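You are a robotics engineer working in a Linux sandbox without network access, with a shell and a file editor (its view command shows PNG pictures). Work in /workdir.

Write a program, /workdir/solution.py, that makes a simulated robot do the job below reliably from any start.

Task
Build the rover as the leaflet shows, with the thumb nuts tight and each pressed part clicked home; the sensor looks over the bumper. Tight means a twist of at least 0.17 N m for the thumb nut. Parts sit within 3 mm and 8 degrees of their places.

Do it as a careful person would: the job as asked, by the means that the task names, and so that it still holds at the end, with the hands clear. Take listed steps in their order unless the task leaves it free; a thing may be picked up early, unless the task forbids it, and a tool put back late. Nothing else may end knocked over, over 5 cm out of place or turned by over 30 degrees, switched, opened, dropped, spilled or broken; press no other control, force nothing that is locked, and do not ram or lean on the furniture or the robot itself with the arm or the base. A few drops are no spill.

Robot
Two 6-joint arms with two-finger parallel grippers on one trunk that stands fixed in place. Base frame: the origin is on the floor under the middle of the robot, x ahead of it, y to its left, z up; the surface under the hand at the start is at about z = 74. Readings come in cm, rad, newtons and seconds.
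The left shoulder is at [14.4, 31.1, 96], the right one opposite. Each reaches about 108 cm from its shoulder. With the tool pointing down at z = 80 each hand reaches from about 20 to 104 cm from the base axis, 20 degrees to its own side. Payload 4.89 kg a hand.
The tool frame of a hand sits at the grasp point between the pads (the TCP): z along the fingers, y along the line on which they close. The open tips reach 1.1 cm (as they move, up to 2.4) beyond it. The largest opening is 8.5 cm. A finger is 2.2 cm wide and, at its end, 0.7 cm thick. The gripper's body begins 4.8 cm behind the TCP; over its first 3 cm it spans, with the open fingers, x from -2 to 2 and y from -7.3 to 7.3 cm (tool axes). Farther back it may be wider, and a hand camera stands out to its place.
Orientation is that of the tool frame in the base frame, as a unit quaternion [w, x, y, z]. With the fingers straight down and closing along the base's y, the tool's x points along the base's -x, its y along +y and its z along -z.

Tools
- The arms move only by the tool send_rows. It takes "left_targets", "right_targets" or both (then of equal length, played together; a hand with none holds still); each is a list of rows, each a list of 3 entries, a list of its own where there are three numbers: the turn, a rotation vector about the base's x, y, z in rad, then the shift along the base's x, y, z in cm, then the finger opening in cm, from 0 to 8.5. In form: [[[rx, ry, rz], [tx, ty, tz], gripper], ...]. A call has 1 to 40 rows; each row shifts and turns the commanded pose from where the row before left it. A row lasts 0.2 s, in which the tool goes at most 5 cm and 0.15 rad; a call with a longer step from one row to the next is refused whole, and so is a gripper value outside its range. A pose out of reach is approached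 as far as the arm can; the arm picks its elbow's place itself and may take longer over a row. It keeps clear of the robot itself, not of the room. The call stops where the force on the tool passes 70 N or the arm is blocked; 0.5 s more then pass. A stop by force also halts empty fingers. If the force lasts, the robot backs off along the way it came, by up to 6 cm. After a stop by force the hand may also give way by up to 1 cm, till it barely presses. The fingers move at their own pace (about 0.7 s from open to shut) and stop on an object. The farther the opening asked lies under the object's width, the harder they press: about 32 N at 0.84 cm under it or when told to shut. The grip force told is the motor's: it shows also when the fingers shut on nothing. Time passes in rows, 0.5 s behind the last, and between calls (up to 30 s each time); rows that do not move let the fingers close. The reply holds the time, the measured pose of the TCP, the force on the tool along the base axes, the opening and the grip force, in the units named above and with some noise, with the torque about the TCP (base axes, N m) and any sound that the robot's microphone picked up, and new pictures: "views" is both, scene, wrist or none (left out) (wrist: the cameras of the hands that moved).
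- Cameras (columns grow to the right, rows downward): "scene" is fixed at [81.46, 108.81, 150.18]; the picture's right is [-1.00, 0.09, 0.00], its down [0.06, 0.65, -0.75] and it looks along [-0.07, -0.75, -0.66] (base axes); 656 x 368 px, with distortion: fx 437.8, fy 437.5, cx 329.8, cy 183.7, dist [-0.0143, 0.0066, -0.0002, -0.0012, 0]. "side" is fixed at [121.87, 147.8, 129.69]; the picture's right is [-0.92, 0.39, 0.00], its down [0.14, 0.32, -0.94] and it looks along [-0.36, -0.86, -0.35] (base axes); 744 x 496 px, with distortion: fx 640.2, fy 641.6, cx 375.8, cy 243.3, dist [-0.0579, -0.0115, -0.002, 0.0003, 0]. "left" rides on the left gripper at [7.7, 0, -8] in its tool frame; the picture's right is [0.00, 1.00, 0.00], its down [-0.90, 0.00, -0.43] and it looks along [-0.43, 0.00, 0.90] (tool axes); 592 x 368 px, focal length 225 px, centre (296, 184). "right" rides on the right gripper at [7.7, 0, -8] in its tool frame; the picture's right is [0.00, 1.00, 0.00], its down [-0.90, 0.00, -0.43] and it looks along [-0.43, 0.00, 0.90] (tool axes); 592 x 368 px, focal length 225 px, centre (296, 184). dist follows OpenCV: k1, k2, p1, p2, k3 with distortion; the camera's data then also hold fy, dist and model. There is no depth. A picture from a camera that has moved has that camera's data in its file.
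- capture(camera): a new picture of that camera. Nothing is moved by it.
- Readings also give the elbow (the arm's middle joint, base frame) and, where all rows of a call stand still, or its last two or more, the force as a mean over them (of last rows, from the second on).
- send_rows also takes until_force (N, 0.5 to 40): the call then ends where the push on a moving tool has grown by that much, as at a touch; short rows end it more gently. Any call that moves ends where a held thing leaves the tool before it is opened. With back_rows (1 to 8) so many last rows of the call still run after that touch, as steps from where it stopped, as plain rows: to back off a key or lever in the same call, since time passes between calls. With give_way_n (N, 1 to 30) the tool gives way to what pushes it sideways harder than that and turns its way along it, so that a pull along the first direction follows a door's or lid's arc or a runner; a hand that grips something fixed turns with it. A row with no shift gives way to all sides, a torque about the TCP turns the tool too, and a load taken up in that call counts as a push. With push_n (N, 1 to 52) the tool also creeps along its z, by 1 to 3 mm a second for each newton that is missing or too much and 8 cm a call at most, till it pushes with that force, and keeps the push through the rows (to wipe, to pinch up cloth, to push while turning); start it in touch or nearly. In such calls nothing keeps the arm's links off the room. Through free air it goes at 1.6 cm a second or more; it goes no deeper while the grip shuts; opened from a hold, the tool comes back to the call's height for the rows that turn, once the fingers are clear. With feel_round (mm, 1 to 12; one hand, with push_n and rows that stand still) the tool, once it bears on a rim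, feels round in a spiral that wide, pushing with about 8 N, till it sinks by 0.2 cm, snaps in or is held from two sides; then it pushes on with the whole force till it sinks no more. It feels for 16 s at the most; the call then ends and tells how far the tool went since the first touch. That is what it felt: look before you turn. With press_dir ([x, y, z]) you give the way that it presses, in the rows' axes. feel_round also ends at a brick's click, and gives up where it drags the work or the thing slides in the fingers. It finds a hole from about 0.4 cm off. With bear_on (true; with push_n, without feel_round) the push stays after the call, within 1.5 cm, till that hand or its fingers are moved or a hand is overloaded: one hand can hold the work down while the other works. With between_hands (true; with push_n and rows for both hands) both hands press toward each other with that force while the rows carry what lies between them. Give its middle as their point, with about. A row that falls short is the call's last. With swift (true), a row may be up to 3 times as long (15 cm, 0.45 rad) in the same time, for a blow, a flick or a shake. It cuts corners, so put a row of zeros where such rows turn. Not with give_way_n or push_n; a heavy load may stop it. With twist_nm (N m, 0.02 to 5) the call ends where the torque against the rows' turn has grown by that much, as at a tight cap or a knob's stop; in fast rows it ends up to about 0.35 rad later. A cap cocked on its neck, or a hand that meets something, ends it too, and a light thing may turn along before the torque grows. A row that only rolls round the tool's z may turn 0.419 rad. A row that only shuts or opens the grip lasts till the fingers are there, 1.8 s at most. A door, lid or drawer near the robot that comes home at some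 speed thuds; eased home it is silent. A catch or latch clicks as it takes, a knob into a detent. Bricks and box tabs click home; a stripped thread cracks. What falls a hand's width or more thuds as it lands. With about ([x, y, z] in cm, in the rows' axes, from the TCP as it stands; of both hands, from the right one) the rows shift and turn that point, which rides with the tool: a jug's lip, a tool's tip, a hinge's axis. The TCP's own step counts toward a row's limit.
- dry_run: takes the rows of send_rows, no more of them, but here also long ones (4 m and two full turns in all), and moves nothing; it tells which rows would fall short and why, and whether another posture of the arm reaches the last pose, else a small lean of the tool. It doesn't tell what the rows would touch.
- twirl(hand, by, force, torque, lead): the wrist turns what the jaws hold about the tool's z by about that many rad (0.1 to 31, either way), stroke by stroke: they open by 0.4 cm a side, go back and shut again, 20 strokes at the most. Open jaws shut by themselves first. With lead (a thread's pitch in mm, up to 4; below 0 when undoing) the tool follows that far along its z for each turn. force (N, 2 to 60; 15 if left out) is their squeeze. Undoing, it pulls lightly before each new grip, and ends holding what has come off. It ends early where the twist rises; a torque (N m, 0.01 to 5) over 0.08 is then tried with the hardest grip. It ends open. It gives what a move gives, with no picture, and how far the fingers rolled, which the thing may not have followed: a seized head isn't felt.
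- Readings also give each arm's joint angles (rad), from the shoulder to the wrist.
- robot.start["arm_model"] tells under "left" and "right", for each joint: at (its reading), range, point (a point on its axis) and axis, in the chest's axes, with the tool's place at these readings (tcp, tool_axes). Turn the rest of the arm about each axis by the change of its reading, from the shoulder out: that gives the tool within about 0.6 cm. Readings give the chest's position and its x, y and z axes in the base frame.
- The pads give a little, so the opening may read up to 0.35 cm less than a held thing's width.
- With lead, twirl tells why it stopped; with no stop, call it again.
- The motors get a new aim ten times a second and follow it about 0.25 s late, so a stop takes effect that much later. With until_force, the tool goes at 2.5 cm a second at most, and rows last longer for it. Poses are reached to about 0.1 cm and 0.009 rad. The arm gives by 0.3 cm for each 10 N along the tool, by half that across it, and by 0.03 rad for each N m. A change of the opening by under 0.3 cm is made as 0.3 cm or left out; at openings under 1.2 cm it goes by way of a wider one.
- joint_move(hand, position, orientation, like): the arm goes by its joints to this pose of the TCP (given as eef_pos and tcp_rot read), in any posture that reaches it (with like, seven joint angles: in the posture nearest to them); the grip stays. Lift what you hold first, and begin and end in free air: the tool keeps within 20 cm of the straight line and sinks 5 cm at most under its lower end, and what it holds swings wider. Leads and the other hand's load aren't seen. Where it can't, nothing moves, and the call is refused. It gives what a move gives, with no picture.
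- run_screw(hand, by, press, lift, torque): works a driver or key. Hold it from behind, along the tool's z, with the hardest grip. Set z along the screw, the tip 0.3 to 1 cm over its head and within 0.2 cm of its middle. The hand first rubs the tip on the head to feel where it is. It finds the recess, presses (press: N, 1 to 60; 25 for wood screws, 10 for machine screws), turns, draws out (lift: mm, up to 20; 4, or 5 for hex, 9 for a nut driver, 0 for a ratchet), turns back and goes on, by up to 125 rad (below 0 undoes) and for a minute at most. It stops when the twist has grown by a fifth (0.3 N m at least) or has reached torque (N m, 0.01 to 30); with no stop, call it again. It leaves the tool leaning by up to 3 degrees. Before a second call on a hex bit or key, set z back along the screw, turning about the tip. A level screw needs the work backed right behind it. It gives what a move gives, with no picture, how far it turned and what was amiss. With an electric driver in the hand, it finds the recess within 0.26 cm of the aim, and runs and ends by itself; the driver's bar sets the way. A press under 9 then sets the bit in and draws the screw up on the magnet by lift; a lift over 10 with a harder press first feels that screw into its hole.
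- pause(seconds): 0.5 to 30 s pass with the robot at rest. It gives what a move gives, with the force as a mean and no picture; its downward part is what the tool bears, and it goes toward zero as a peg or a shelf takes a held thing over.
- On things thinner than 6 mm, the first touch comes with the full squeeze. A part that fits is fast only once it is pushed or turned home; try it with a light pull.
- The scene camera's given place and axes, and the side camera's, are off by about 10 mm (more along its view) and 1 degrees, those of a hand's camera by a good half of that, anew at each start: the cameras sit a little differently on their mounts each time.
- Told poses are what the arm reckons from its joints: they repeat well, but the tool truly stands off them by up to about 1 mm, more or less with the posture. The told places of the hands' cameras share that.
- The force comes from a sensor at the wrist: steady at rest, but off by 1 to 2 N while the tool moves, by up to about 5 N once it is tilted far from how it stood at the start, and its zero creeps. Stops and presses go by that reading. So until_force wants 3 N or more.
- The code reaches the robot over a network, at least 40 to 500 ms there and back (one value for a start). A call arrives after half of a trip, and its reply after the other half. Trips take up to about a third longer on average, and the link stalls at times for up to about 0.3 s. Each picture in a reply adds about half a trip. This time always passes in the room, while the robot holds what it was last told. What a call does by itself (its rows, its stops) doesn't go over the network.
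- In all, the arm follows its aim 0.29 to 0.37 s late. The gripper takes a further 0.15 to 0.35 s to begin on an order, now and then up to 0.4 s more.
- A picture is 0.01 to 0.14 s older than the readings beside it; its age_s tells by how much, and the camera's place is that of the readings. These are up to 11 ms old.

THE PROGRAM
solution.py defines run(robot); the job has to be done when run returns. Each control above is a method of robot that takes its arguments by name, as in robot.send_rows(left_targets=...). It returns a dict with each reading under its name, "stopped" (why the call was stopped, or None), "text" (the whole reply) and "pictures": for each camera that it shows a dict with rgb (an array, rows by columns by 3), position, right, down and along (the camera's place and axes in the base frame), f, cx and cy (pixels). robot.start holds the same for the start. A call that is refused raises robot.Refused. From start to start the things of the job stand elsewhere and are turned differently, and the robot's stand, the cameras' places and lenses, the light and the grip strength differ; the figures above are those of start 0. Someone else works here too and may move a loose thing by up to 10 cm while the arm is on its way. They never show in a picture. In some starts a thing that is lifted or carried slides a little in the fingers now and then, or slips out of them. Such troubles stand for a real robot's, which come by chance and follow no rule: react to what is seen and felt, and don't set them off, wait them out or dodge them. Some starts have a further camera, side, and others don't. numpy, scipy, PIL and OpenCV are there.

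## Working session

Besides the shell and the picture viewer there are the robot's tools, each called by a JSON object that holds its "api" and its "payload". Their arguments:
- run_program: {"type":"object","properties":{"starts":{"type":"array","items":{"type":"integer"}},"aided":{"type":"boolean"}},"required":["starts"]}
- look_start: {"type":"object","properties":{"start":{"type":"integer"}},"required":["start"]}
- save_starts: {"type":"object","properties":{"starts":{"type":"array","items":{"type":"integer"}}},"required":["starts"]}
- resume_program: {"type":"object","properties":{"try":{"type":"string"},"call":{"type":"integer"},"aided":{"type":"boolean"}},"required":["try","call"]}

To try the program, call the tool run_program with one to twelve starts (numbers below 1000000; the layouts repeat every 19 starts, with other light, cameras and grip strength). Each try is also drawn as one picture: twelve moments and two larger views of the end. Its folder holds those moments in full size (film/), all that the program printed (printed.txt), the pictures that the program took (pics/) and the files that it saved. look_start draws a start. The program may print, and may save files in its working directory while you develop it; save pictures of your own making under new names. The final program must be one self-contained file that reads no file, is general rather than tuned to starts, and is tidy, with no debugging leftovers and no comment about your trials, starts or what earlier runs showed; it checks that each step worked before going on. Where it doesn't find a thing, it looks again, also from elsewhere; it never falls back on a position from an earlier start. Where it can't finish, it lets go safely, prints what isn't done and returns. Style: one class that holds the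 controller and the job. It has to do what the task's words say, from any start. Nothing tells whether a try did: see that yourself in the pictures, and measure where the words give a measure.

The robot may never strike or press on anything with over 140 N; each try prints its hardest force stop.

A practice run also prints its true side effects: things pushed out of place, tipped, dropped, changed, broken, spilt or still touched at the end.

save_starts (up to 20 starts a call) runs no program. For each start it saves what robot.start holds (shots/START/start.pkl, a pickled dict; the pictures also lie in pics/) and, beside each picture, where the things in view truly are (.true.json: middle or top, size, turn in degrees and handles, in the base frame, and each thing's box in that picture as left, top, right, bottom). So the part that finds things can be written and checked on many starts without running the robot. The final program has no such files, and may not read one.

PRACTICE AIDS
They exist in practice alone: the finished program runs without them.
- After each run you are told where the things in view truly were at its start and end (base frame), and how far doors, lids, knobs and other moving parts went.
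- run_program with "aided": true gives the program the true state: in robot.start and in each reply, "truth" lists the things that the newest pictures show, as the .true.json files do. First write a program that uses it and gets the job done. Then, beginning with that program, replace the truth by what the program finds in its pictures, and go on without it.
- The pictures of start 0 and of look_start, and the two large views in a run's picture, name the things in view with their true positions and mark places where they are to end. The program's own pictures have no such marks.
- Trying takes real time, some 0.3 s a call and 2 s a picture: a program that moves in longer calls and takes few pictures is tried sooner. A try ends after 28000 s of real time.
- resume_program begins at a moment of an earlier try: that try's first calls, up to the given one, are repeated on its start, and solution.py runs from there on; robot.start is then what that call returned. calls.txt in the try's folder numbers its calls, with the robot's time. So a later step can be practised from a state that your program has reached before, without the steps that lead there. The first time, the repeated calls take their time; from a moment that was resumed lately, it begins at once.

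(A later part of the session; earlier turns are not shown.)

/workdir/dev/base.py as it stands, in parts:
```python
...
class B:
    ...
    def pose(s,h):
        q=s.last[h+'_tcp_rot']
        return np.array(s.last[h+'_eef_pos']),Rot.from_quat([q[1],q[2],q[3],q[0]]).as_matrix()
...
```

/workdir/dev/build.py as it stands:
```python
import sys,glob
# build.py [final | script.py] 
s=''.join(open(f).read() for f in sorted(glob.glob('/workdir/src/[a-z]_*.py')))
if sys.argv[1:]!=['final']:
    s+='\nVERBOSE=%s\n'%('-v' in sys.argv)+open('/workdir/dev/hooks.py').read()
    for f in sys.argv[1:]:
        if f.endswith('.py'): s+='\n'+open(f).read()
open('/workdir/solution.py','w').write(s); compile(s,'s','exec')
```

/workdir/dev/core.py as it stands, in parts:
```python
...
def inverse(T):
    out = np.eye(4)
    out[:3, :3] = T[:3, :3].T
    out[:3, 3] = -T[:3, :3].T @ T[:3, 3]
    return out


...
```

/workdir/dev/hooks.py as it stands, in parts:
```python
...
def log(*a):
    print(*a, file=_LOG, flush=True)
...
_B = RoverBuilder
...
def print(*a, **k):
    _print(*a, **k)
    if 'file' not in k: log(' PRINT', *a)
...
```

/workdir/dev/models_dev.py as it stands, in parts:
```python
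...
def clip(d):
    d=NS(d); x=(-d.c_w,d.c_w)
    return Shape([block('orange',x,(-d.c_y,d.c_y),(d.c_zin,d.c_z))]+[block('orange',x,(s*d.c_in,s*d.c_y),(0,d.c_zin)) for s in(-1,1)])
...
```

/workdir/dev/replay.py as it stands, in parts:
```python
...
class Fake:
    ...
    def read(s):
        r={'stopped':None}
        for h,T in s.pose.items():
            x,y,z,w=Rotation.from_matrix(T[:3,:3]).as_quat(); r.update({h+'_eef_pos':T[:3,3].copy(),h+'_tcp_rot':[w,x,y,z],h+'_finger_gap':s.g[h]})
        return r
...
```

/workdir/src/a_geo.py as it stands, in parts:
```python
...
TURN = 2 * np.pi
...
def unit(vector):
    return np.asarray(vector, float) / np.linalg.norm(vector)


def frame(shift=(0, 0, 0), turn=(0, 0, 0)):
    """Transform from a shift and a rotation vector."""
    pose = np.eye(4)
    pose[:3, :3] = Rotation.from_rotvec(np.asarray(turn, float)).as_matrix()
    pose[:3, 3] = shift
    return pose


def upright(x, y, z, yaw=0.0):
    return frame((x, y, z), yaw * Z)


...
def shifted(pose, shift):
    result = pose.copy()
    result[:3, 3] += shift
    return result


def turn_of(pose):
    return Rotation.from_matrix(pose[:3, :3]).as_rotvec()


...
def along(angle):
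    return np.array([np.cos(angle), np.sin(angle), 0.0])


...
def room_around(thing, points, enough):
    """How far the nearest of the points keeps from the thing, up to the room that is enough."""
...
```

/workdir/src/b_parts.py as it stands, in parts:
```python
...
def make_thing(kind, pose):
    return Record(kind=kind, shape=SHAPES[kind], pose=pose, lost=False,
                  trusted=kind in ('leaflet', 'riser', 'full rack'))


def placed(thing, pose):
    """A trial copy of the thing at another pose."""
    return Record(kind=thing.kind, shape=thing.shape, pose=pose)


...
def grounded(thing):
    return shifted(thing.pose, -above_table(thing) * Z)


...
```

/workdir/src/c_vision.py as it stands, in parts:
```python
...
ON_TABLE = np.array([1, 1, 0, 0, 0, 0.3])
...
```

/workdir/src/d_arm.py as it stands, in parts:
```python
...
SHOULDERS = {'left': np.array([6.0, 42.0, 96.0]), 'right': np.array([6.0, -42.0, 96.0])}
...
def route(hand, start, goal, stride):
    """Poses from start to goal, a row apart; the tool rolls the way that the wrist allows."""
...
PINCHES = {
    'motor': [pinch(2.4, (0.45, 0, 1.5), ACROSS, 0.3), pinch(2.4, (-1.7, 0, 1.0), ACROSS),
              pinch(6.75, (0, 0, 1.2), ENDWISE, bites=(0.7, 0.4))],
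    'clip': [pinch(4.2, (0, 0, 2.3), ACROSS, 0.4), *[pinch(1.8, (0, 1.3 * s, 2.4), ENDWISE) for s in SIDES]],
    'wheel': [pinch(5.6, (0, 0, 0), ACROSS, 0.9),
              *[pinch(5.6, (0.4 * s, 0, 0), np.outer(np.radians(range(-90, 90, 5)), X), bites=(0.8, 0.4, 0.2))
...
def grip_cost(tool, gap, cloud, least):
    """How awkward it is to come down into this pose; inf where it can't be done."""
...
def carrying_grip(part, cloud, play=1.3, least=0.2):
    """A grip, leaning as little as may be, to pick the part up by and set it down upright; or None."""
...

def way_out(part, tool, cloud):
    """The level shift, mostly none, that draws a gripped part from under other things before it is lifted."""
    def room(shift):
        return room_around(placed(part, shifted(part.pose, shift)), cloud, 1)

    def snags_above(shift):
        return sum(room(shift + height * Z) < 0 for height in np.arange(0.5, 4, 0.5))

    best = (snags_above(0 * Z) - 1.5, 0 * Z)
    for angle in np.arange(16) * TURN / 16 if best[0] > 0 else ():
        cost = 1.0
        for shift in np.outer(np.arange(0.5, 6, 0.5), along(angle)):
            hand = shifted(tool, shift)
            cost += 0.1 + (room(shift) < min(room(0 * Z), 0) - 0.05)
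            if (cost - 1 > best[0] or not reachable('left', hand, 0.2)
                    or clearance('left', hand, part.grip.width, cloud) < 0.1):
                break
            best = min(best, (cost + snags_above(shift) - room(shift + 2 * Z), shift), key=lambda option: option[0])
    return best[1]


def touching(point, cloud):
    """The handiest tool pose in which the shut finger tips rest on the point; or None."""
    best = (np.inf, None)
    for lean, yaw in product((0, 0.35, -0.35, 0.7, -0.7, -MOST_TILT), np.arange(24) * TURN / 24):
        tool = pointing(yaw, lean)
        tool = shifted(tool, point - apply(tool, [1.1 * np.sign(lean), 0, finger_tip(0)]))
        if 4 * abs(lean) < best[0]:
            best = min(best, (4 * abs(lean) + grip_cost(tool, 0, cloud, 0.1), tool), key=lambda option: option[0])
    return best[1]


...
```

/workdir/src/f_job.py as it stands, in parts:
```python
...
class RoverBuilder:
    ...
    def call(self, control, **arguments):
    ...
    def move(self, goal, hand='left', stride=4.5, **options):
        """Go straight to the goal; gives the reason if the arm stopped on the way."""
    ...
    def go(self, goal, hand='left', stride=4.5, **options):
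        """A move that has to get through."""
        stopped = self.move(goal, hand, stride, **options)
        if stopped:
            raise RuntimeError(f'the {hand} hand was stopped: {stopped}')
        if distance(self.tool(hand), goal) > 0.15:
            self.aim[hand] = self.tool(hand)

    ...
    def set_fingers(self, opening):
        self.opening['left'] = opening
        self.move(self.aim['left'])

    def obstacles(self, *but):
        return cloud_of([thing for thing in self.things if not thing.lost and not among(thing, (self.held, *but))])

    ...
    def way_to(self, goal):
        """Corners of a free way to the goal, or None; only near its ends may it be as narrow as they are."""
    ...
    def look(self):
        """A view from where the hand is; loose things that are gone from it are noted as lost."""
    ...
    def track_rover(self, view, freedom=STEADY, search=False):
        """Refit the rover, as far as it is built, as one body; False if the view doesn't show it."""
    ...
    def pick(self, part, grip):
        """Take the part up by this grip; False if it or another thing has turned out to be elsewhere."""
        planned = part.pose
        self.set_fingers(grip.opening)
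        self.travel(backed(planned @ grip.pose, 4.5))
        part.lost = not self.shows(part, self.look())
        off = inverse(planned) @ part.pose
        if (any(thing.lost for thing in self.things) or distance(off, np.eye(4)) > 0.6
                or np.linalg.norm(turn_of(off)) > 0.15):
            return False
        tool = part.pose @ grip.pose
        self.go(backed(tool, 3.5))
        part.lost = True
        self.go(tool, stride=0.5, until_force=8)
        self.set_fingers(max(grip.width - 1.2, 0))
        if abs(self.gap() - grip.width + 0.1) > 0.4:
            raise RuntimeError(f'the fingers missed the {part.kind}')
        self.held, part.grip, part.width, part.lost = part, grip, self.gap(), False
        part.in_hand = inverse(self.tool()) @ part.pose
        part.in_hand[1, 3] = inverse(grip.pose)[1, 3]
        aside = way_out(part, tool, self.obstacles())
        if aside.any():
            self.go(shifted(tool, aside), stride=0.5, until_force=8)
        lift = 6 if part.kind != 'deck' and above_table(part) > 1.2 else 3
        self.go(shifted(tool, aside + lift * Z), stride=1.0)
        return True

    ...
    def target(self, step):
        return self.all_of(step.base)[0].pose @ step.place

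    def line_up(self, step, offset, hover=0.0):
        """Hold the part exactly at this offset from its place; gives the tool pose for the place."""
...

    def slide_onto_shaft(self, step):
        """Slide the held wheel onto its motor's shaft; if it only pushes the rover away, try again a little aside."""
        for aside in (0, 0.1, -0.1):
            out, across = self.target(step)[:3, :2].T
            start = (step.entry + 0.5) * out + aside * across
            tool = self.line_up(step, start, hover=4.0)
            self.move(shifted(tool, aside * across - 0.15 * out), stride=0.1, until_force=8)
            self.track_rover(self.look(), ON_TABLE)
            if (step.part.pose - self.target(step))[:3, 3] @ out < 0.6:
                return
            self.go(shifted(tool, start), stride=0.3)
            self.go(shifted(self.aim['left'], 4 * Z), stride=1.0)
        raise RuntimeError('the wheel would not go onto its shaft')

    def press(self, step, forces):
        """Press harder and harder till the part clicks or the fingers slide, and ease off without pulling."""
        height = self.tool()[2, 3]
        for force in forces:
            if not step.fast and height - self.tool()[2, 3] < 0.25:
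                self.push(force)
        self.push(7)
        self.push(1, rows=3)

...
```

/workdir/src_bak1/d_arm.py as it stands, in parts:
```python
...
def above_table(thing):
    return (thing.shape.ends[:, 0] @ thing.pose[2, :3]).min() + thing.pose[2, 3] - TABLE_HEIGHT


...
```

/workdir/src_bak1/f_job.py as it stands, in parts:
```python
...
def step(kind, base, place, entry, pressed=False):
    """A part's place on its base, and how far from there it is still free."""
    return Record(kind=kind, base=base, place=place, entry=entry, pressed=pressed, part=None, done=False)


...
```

```bash
cd /workdir && python3 - <<'E'
import re
def sub(f,a,b):
    s=open(f).read(); assert s.count(a)==1,(f,a,s.count(a)); open(f,'w').write(s.replace(a,b))
c='src/c_vision.py'; d='src/d_arm.py'; f='src/f_job.py'
s=open(d).read(); i=s.index('def way_out'); j=s.index('def touching')
open(d,'w').write(s[:i]+'''def way_out(part, tool, cloud):
    """The slanting shift that frees a gripped part where lifting it would hook something; or None."""
    def rooms(shift):
        path = [*np.outer(np.arange(1, 7) / 6, shift), *(shift + np.outer([1, 2, 3], Z))]
        return np.array([room_around(placed(part, shifted(part.pose, step)), cloud, 0.4) for step in path])

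    def tightness(shift):
        return (0.4 - rooms(shift)).sum()

    if (rooms(3 * Z) < 0).sum() < 3:
        return None
    shifts = [3 * unit(along(angle) + rise * Z) for angle, rise in product(np.arange(16) * TURN / 16, (0.1, 0.5, 1.2))]
    best = min((shift for shift in shifts if grip_cost(shifted(tool, shift), part.grip.width, cloud, 0.1) < np.inf),
               key=tightness, default=3 * Z)
    return best if tightness(best) < 0.5 * tightness(3 * Z) else None


'''+s[j:])
sub(f,'''        aside = way_out(part, tool, self.obstacles())
        if aside.any():
            self.go(shifted(tool, aside), stride=0.5, until_force=8)
        lift = 6 if part.kind != 'deck' and above_table(part) > 1.2 else 3
        self.go(shifted(tool, aside + lift * Z), stride=1.0)
''','''        slant = way_out(part, tool, self.obstacles()) if part.kind in ('deck', 'wheel') else None
        if slant is not None:
            tool = shifted(tool, slant)
            self.go(tool, stride=0.5)
        lift = 6 if part.kind != 'deck' and above_table(part) > 1.2 else 3
        self.go(shifted(tool, lift * Z), stride=1.0)
''')
E
python3 /tmp/t2.py | grep way; cat runs/03[59]*/log.txt | grep -B1 "SITS wheel.*fast False" | grep -v '^--' | sed -E 's/ +/ /g' | cut -c1-70 | paste - - | head -60
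```

```text
way out None 0.010619163513183594 [np.float64(-0.0), np.float64(0.48), 0.5, 0.5, 0.5, 0.5, 0.5, 0.5]
way out [-1.358 -1.358  2.305] 0.9709908962249756 [np.float64(0.0), np.float64(-0.05), np.float64(-0.11), np.float64(-0.16), np.float64(-0.18), np.float64(-0.11), np.float64(-0.11), np.float64(-0.18)]
 track True sup0.63 d [-0.05 0.03 -0. ] r[ 0. -0. -0.1] 	 SITS wheel True sup0.60 d [0.04 0.01 0.04] r[-0.1 -1. 0.1] fast False
 track True sup0.57 d [ 0.05 -0.01 -0. ] r[ 0. -0. 0.] 	 SITS wheel True sup0.70 d [0.07 0.04 0.06] r[ 0.8 0.4 -0.3] fast Fals
 track True sup0.55 d [ 0.01 -0.02 -0. ] r[-0. -0. 0.2] 	 SITS wheel True sup0.60 d [ 0.01 0.01 -0.03] r[ 0.1 -1.4 0.3] fast Fa
 track True sup0.55 d [ 0.05 -0.01 -0. ] r[-0. -0. 0.1] 	 SITS wheel True sup0.69 d [ 0.09 -0.02 -0.03] r[ 0.1 0.6 -0. ] fast F
 track True sup0.47 d [-0.06 -0.01 -0. ] r[-0. -0. -0.1] 	 SITS wheel True sup0.58 d [ 0.02 -0.02 0. ] r[ 0.2 -1.3 0. ] fast Fal
 track True sup0.42 d [ 0.16 -0.05 -0. ] r[ 0. -0. 0.2] 	 SITS wheel True sup0.54 d [ 0.1 0.05 -0.07] r[-0. 0.3 0.2] fast False
 track True sup0.53 d [-0.05 -0.02 0. ] r[-0. 0. 0.3] 	 SITS wheel True sup0.41 d [ 0.06 -0.02 -0.03] r[ 0. -1.5 0.6] fast Fa
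 track True sup0.56 d [ 0.08 0.01 -0. ] r[ 0. -0. -0.1] 	 SITS wheel True sup0.74 d [ 0.11 -0.02 -0.05] r[0.6 0.3 0. ] fast Fal
 track True sup0.62 d [-0.11 -0. 0. ] r[ 0. -0. -0.] 	 SITS wheel True sup0.61 d [ 0.04 -0. 0.05] r[-0.2 -1.4 0.1] fast Fals
 track True sup0.57 d [-0. 0.03 -0. ] r[ 0. -0. -0.] 	 SITS wheel True sup0.68 d [ 0.06 -0.02 0.07] r[ 1. 0.7 -0.2] fast Fal
 track True sup0.56 d [-0.15 -0.03 0. ] r[-0. -0. 0.1] 	 SITS wheel True sup0.65 d [-0.01 -0.02 -0.02] r[ 0.3 -1.2 0.1] fast F
 track True sup0.58 d [ 0.26 -0.02 -0. ] r[ 0. -0. -0.] 	 SITS wheel True sup0.72 d [ 0.12 0.06 -0.05] r[ 0.3 0.3 -0. ] fast Fa
 track True sup0.57 d [-0.18 0. 0. ] r[-0. -0. -0.2] 	 SITS wheel True sup0.56 d [-0.01 0.01 -0. ] r[ 0.2 -1.7 0.2] fast Fal
 track True sup0.60 d [ 0.2 -0.02 -0. ] r[ 0. -0. 0.] 	 SITS wheel True sup0.67 d [ 0.08 0.03 -0.01] r[ 0.8 0.7 -0.2] fast Fa
 track True sup0.63 d [-0.16 0.03 0. ] r[-0. -0. -0.] 	 SITS wheel True sup0.57 d [0.01 0.04 0.01] r[-0. -1.3 0.7] fast False
 track True sup0.56 d [ 0.28 0.07 -0. ] r[-0. -0. 0.] 	 SITS wheel True sup0.72 d [ 0.07 -0.08 0.03] r[0.3 0.2 0.3] fast Fals
 track True sup0.58 d [ 0.03 0.02 -0. ] r[-0. -0. 0.1] 	 SITS wheel True sup0.55 d [ 0.02 -0.02 0.02] r[-0.2 -1.4 0.4] fast Fa
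 track True sup0.55 d [ 0.2 0. -0. ] r[ 0. -0. -0.] 	 SITS wheel True sup0.61 d [ 0.05 -0.01 0.07] r[-0.2 0.7 0.1] fast Fal
 track True sup0.63 d [-0.01 0.03 -0. ] r[ 0. -0. 0.] 	 SITS wheel True sup0.63 d [ 0.05 -0.05 0.02] r[ 0.1 -1.4 -0.1] fast F
 track True sup0.64 d [ 0.04 -0.02 -0. ] r[ 0. -0. -0.] 	 SITS wheel True sup0.73 d [ 0.07 -0.03 0.04] r[-0.8 0.3 0.1] fast Fal
 track True sup0.56 d [-0.04 0.01 -0. ] r[-0. -0. 0.1] 	 SITS wheel True sup0.65 d [-0. -0. -0.05] r[ 0.2 -1.1 0.2] fast False
 track True sup0.55 d [ 0.17 0.04 -0. ] r[ 0. -0. 0.] 	 SITS wheel True sup0.68 d [ 0.09 -0. -0.02] r[ 1. 0.6 -0.3] fast Fals
 track True sup0.49 d [-0.08 -0. -0. ] r[-0. -0. 0.] 	 SITS wheel True sup0.57 d [-0.04 -0.07 -0.08] r[-0.1 -1. 0.3] fast Fa
 track True sup0.50 d [ 0.12 0. -0. ] r[ 0. -0. -0.3] 	 SITS wheel True sup0.74 d [ 0.13 0.02 -0.1 ] r[0.1 0.5 0.1] fast Fals
 track True sup0.58 d [-0.15 -0. 0. ] r[ 0. -0. -0.2] 	 SITS wheel True sup0.69 d [ 0.01 0.01 -0.03] r[ 0.3 -1.2 0.1] fast Fa
 track True sup0.61 d [ 0.23 0. -0. ] r[ 0. -0. 0.1] 	 SITS wheel True sup0.69 d [ 0.11 -0.04 -0.05] r[-0.8 0.4 0.1] fast Fa
 track True sup0.66 d [ 0.02 -0.02 -0. ] r[ 0. -0. -0.1] 	 SITS wheel False sup0.19 d [-0.13 -0.17 -0.03] r[ 0. 0.8 -0.9] fast F
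 track True sup0.66 d [ 0.03 -0.05 0. ] r[ 0. -0. -0.1] 	 SITS wheel True sup0.23 d [-0.11 -0.19 -0.04] r[-0. 1. -0.5] fast Fal
 track True sup0.66 d [ 0. -0.02 -0. ] r[ 0. -0. -0.] 	 SITS wheel True sup0.22 d [-0.14 -0.26 -0.06] r[-0. 0.6 -0.9] fast Fa
 track True sup0.67 d [-0.02 -0.07 0. ] r[-0. -0. -0.1] 	 SITS wheel False sup0.19 d [-0.1 -0.27 -0.07] r[-0. 0.6 -0.9] fast Fa
 track True sup0.61 d [-0.17 0.04 0. ] r[-0. 0. 0.1] 	 SITS wheel True sup0.66 d [ 0.02 0.02 -0.03] r[ 0.2 -1.1 0. ] fast Fa
 track True sup0.62 d [ 0.21 -0.02 -0. ] r[ 0. -0. 0.4] 	 SITS wheel True sup0.76 d [ 0.1 0.05 -0.01] r[ 0.1 -0. 0. ] fast Fals
 track True sup0.55 d [-0.04 -0. -0. ] r[-0. -0. 0.2] 	 SITS wheel True sup0.65 d [ 0.01 -0. -0.08] r[ 0.3 -1.1 0.2] fast Fal
 track True sup0.56 d [ 0.17 -0.04 -0. ] r[ 0. -0. 0.3] 	 SITS wheel True sup0.67 d [ 0.11 -0.04 -0.06] r[0.3 0.4 0.1] fast Fal
 track True sup0.56 d [-0.19 -0.02 0. ] r[ 0. -0. -0.1] 	 SITS wheel True sup0.69 d [-0.02 0.03 -0.06] r[ 0.4 -0.9 0. ] fast Fa
 track True sup0.58 d [ 0.22 -0.03 -0. ] r[ 0. -0. 0.1] 	 SITS wheel True sup0.77 d [ 0.16 0.01 -0.07] r[ 0.8 -0.8 -0.3] fast F
 track True sup0.57 d [-0.22 0.03 -0. ] r[ 0. -0. -0.] 	 SITS wheel True sup0.38 d [-0. -0.05 -0. ] r[ 0.1 -1.6 0.5] fast Fals
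 track True sup0.37 d [ 0.31 -0. -0. ] r[ 0. -0. 0.4] 	 SITS wheel True sup0.73 d [ 0.07 -0.05 0.02] r[ 0.8 0.6 -0.3] fast Fa
 track True sup0.57 d [-0.53 0.02 -0. ] r[ 0. 0. -0.5] 	 SITS wheel True sup0.65 d [ 0.09 0.06 -0.01] r[ 0.4 -1. 0.4] fast Fal
 track True sup0.50 d [ 0.27 -0.03 0. ] r[-0. 0. -0.2] 	 SITS wheel True sup0.73 d [ 0.13 0.01 -0.02] r[-0.2 -0.3 0.1] fast Fa
 track True sup0.58 d [-0.13 -0.01 -0. ] r[ 0. 0. -0.1] 	 SITS wheel True sup0.60 d [ 0.05 0.01 -0.03] r[-0.1 -1.2 0.2] fast Fa
 track True sup0.53 d [ 0.08 0.02 -0. ] r[ 0. -0. -0.1] 	 SITS wheel True sup0.73 d [ 0.1 0.06 -0.02] r[-0.1 0.6 -0.3] fast Fal
 track True sup0.60 d [-0.15 0.03 0. ] r[ 0. -0. 0.1] 	 SITS wheel True sup0.59 d [0.1 0.04 0.03] r[ 0.7 -1. 0.8] fast False
 track True sup0.52 d [ 0.32 -0. -0. ] r[ 0. -0. 0.3] 	 SITS wheel True sup0.74 d [ 0.07 -0.01 0.05] r[ 0.4 0.7 -0.3] fast Fa
 track True sup0.62 d [-0.01 0. -0. ] r[0. 0. 0.1] 	 SITS wheel True sup0.54 d [0.04 0.05 0.04] r[-0.2 -0.7 0.7] fast Fals
 track True sup0.52 d [ 0.15 -0.04 -0. ] r[ 0. -0. -0.1] 	 SITS wheel True sup0.71 d [0.08 0.03 0.06] r[-1.1 0.3 0. ] fast False
 track True sup0.56 d [-0.15 0.04 -0. ] r[ 0. -0. -0.2] 	 SITS wheel True sup0.51 d [ 0.02 0. -0.01] r[ 0.3 -1.4 0.4] fast Fals
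 track True sup0.46 d [ 0.32 0.01 -0. ] r[ 0. -0. 0.4] 	 SITS wheel True sup0.61 d [ 0.04 -0.07 0.06] r[ 0. 0.6 -0.1] fast Fal
 track True sup0.55 d [ 0.01 -0.03 -0. ] r[ 0. -0. 0.] 	 SITS wheel True sup0.54 d [ 0.06 0.01 -0.03] r[ 0.2 -0.5 0.9] fast Fa
 track True sup0.51 d [ 0.02 0.01 -0. ] r[ 0. -0. 0.] 	 SITS wheel True sup0.73 d [ 0.09 -0. -0.01] r[ 0.7 0.2 -0. ] fast Fal
 track True sup0.53 d [-0.06 0.01 -0. ] r[ 0. 0. -0.1] 	 SITS wheel True sup0.55 d [0.05 0.04 0.01] r[ 0.2 -1.8 0.9] fast Fals
 track True sup0.55 d [ 0.17 0.1 -0. ] r[ 0. -0. -0.3] 	 SITS wheel True sup0.73 d [ 0.08 -0.05 0.07] r[ 0.6 0.4 -0.2] fast Fa
```

```bash
cd /workdir && python3 - <<'E'
f='src/f_job.py'
s=open(f).read(); i=s.index('    def slide_onto_shaft'); j=s.index('    def press(self')
open(f,'w').write(s[:i]+'''    def slide_onto_shaft(self, step):
        """Slide the held wheel onto its motor's shaft; if it only pushes the rover away, try again a little aside."""
        for aside in (0, 0.1, -0.1):
            out, across = self.target(step)[:3, :2].T
            offset = (step.entry + 0.5) * out + aside * across
            tool = shifted(self.line_up(step, offset, hover=4.0), offset)
            self.move(shifted(tool, -step.entry * out), stride=0.1, until_force=8)
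            self.track_rover(self.look(), ON_TABLE)
            rest = (step.part.pose - self.target(step))[:3, 3] @ out
            if rest < 0.8:
                self.move(shifted(self.aim['left'], -(rest + 0.15) * out), stride=0.1, until_force=8)
                return
            self.go(tool, stride=0.3)
            self.go(shifted(tool, 4 * Z), stride=1.0)
        raise RuntimeError('the wheel would not go onto its shaft')

'''+s[j:])
E
cat > dev/deckdrop.py <<'E'
# practice only: biased wheels, and the deck falls on its natural way
_lu0 = _B.line_up
def _fall(b, step, rng):
    goal = shifted(b.target(step) @ inverse(b.held.in_hand), (step.entry + 2.0) * Z)
    corners = b.way_to(goal)
    if not corners: return
    poses = [b.aim['left']]
    for c in corners:
        if not np.allclose(c, poses[-1], atol=.01): poses += route('left', poses[-1], c, 2.5)
    away = np.array([np.linalg.norm((p - goal)[:2, 3]) for p in poses]); want = rng.uniform(0, min(away.max(), 20))
    k = int(np.clip(np.abs(away - want).argmin() - 1, 0, len(poses) - 2)); shut = b.opening['left']
    rows = [[turn_of(q @ inverse(p)).tolist(), (q - p)[:3, 3].tolist(), float(shut if n < k - 1 else 3.0)] for n, (p, q) in enumerate(zip(poses, poses[1:]))][:k + 2]
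    log(f' INJECT deck {want:.1f} from its place, z {poses[k][2,3]:.1f}')
    for first in range(0, len(rows), 40): b.call('send_rows', left_targets=rows[first:first + 40])
    b.aim['left'] = b.tool(); b.opening['left'] = 3.0; b.move(shifted(b.aim['left'], 1.5 * Z)); b.set_fingers(shut)
def _line_up(self, step, offset, hover=0.0):
    rng = np.random.default_rng([int(abs(self.things[1].pose[1, 3] * 10)), int(self.things[2].pose[0, 3] * 10), len(self.steps), getattr(step, 'drops', 0)])
    if step.kind == 'deck' and getattr(step, 'drops', 0) < 2:
        step.drops = getattr(step, 'drops', 0) + 1; _fall(self, step, rng)
    if step.kind == 'wheel':
        bias = rng.choice([0, 0, 0.17, -0.17]); log(f' INJECT wheel bias {bias}'); side = bias * self.target(step)[:3, 1]
        return shifted(_lu0(self, step, offset + side, hover), side)
    return _lu0(self, step, offset, hover)
_B.line_up = _line_up
_co0 = _B.carry_out
def _carry_out(self, step):
    if 19 - len(self.steps) >= 12: raise RuntimeError('limit')
    return _co0(self, step)
_B.carry_out = _carry_out
class _Cap(BaseException): pass
_c1 = _B.call
def _capped(self, control, **k):
    if self.readings.get('t', 0) > 1550: raise _Cap()
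    return _c1(self, control, **k)
_B.call = _capped
_b0 = _B.build
def _build(self):
    try: _b0(self)
    except _Cap: print('CAP')
_B.build = _build
_wo0 = way_out
def way_out(*a):
    r = _wo0(*a)
    if r is not None: log(' INJECT-WAYOUT', r)
    return r
E
python3 dev/build.py dev/deckdrop.py && cat > /tmp/t3.py <<'E'
# carrying grips before/after the self-collision check, on many toppled poses
import os; os.environ['PARTS']='a b c d f'
import sys; sys.path.insert(0,'/workdir/dev')
from lib import *
old={}; exec(compile(''.join(open(f).read() for f in sorted(glob.glob('/workdir/src_bak8/[a-z]_*.py'))),'old','exec'),old)
rng=np.random.default_rng(0); cloud=np.zeros((0,3))+[[0,0,0]]
for kind in PINCHES:
    same=diff=lost=none=0
    for n in range(10):
        tilt=[0,np.pi/2,np.pi/2,np.pi][n%4] if kind!='deck' else rng.uniform(0,.5)
        r=rng.uniform(70,101); p=SHOULDERS['left']+r*along(rng.uniform(-.4,.1)); p[2]=76
        t=make_thing(kind,upright(*p,rng.uniform(0,TURN))@frame(turn=tilt*X)@frame(turn=rng.integers(4)*TURN/4*Z)); t.pose=grounded(t)
        a=old['carrying_grip'](t,cloud); b=carrying_grip(t,cloud)
        if a is None and b is None: none+=1
        elif b is None: lost+=1; print('  lost',kind,tilt,r,a.pose.round(2).tolist())
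        elif a is not None and np.allclose(a.pose,b.pose): same+=1
        else: diff+=1
    print(kind,same,diff,lost,none)
E
time python3 /tmp/t3.py
```

```text
motor 10 0 0 0
clip 10 0 0 0
wheel 10 0 0 0
bumper 10 0 0 0
battery 9 0 0 1
spacer 10 0 0 0
deck 0 9 0 1
nut 10 0 0 0
sensor 10 0 0 0
controller 10 0 0 0
antenna 10 0 0 0
beacon 10 0 0 0
real	1m34.936s
user	1m34.965s
sys	0m0.113s
```

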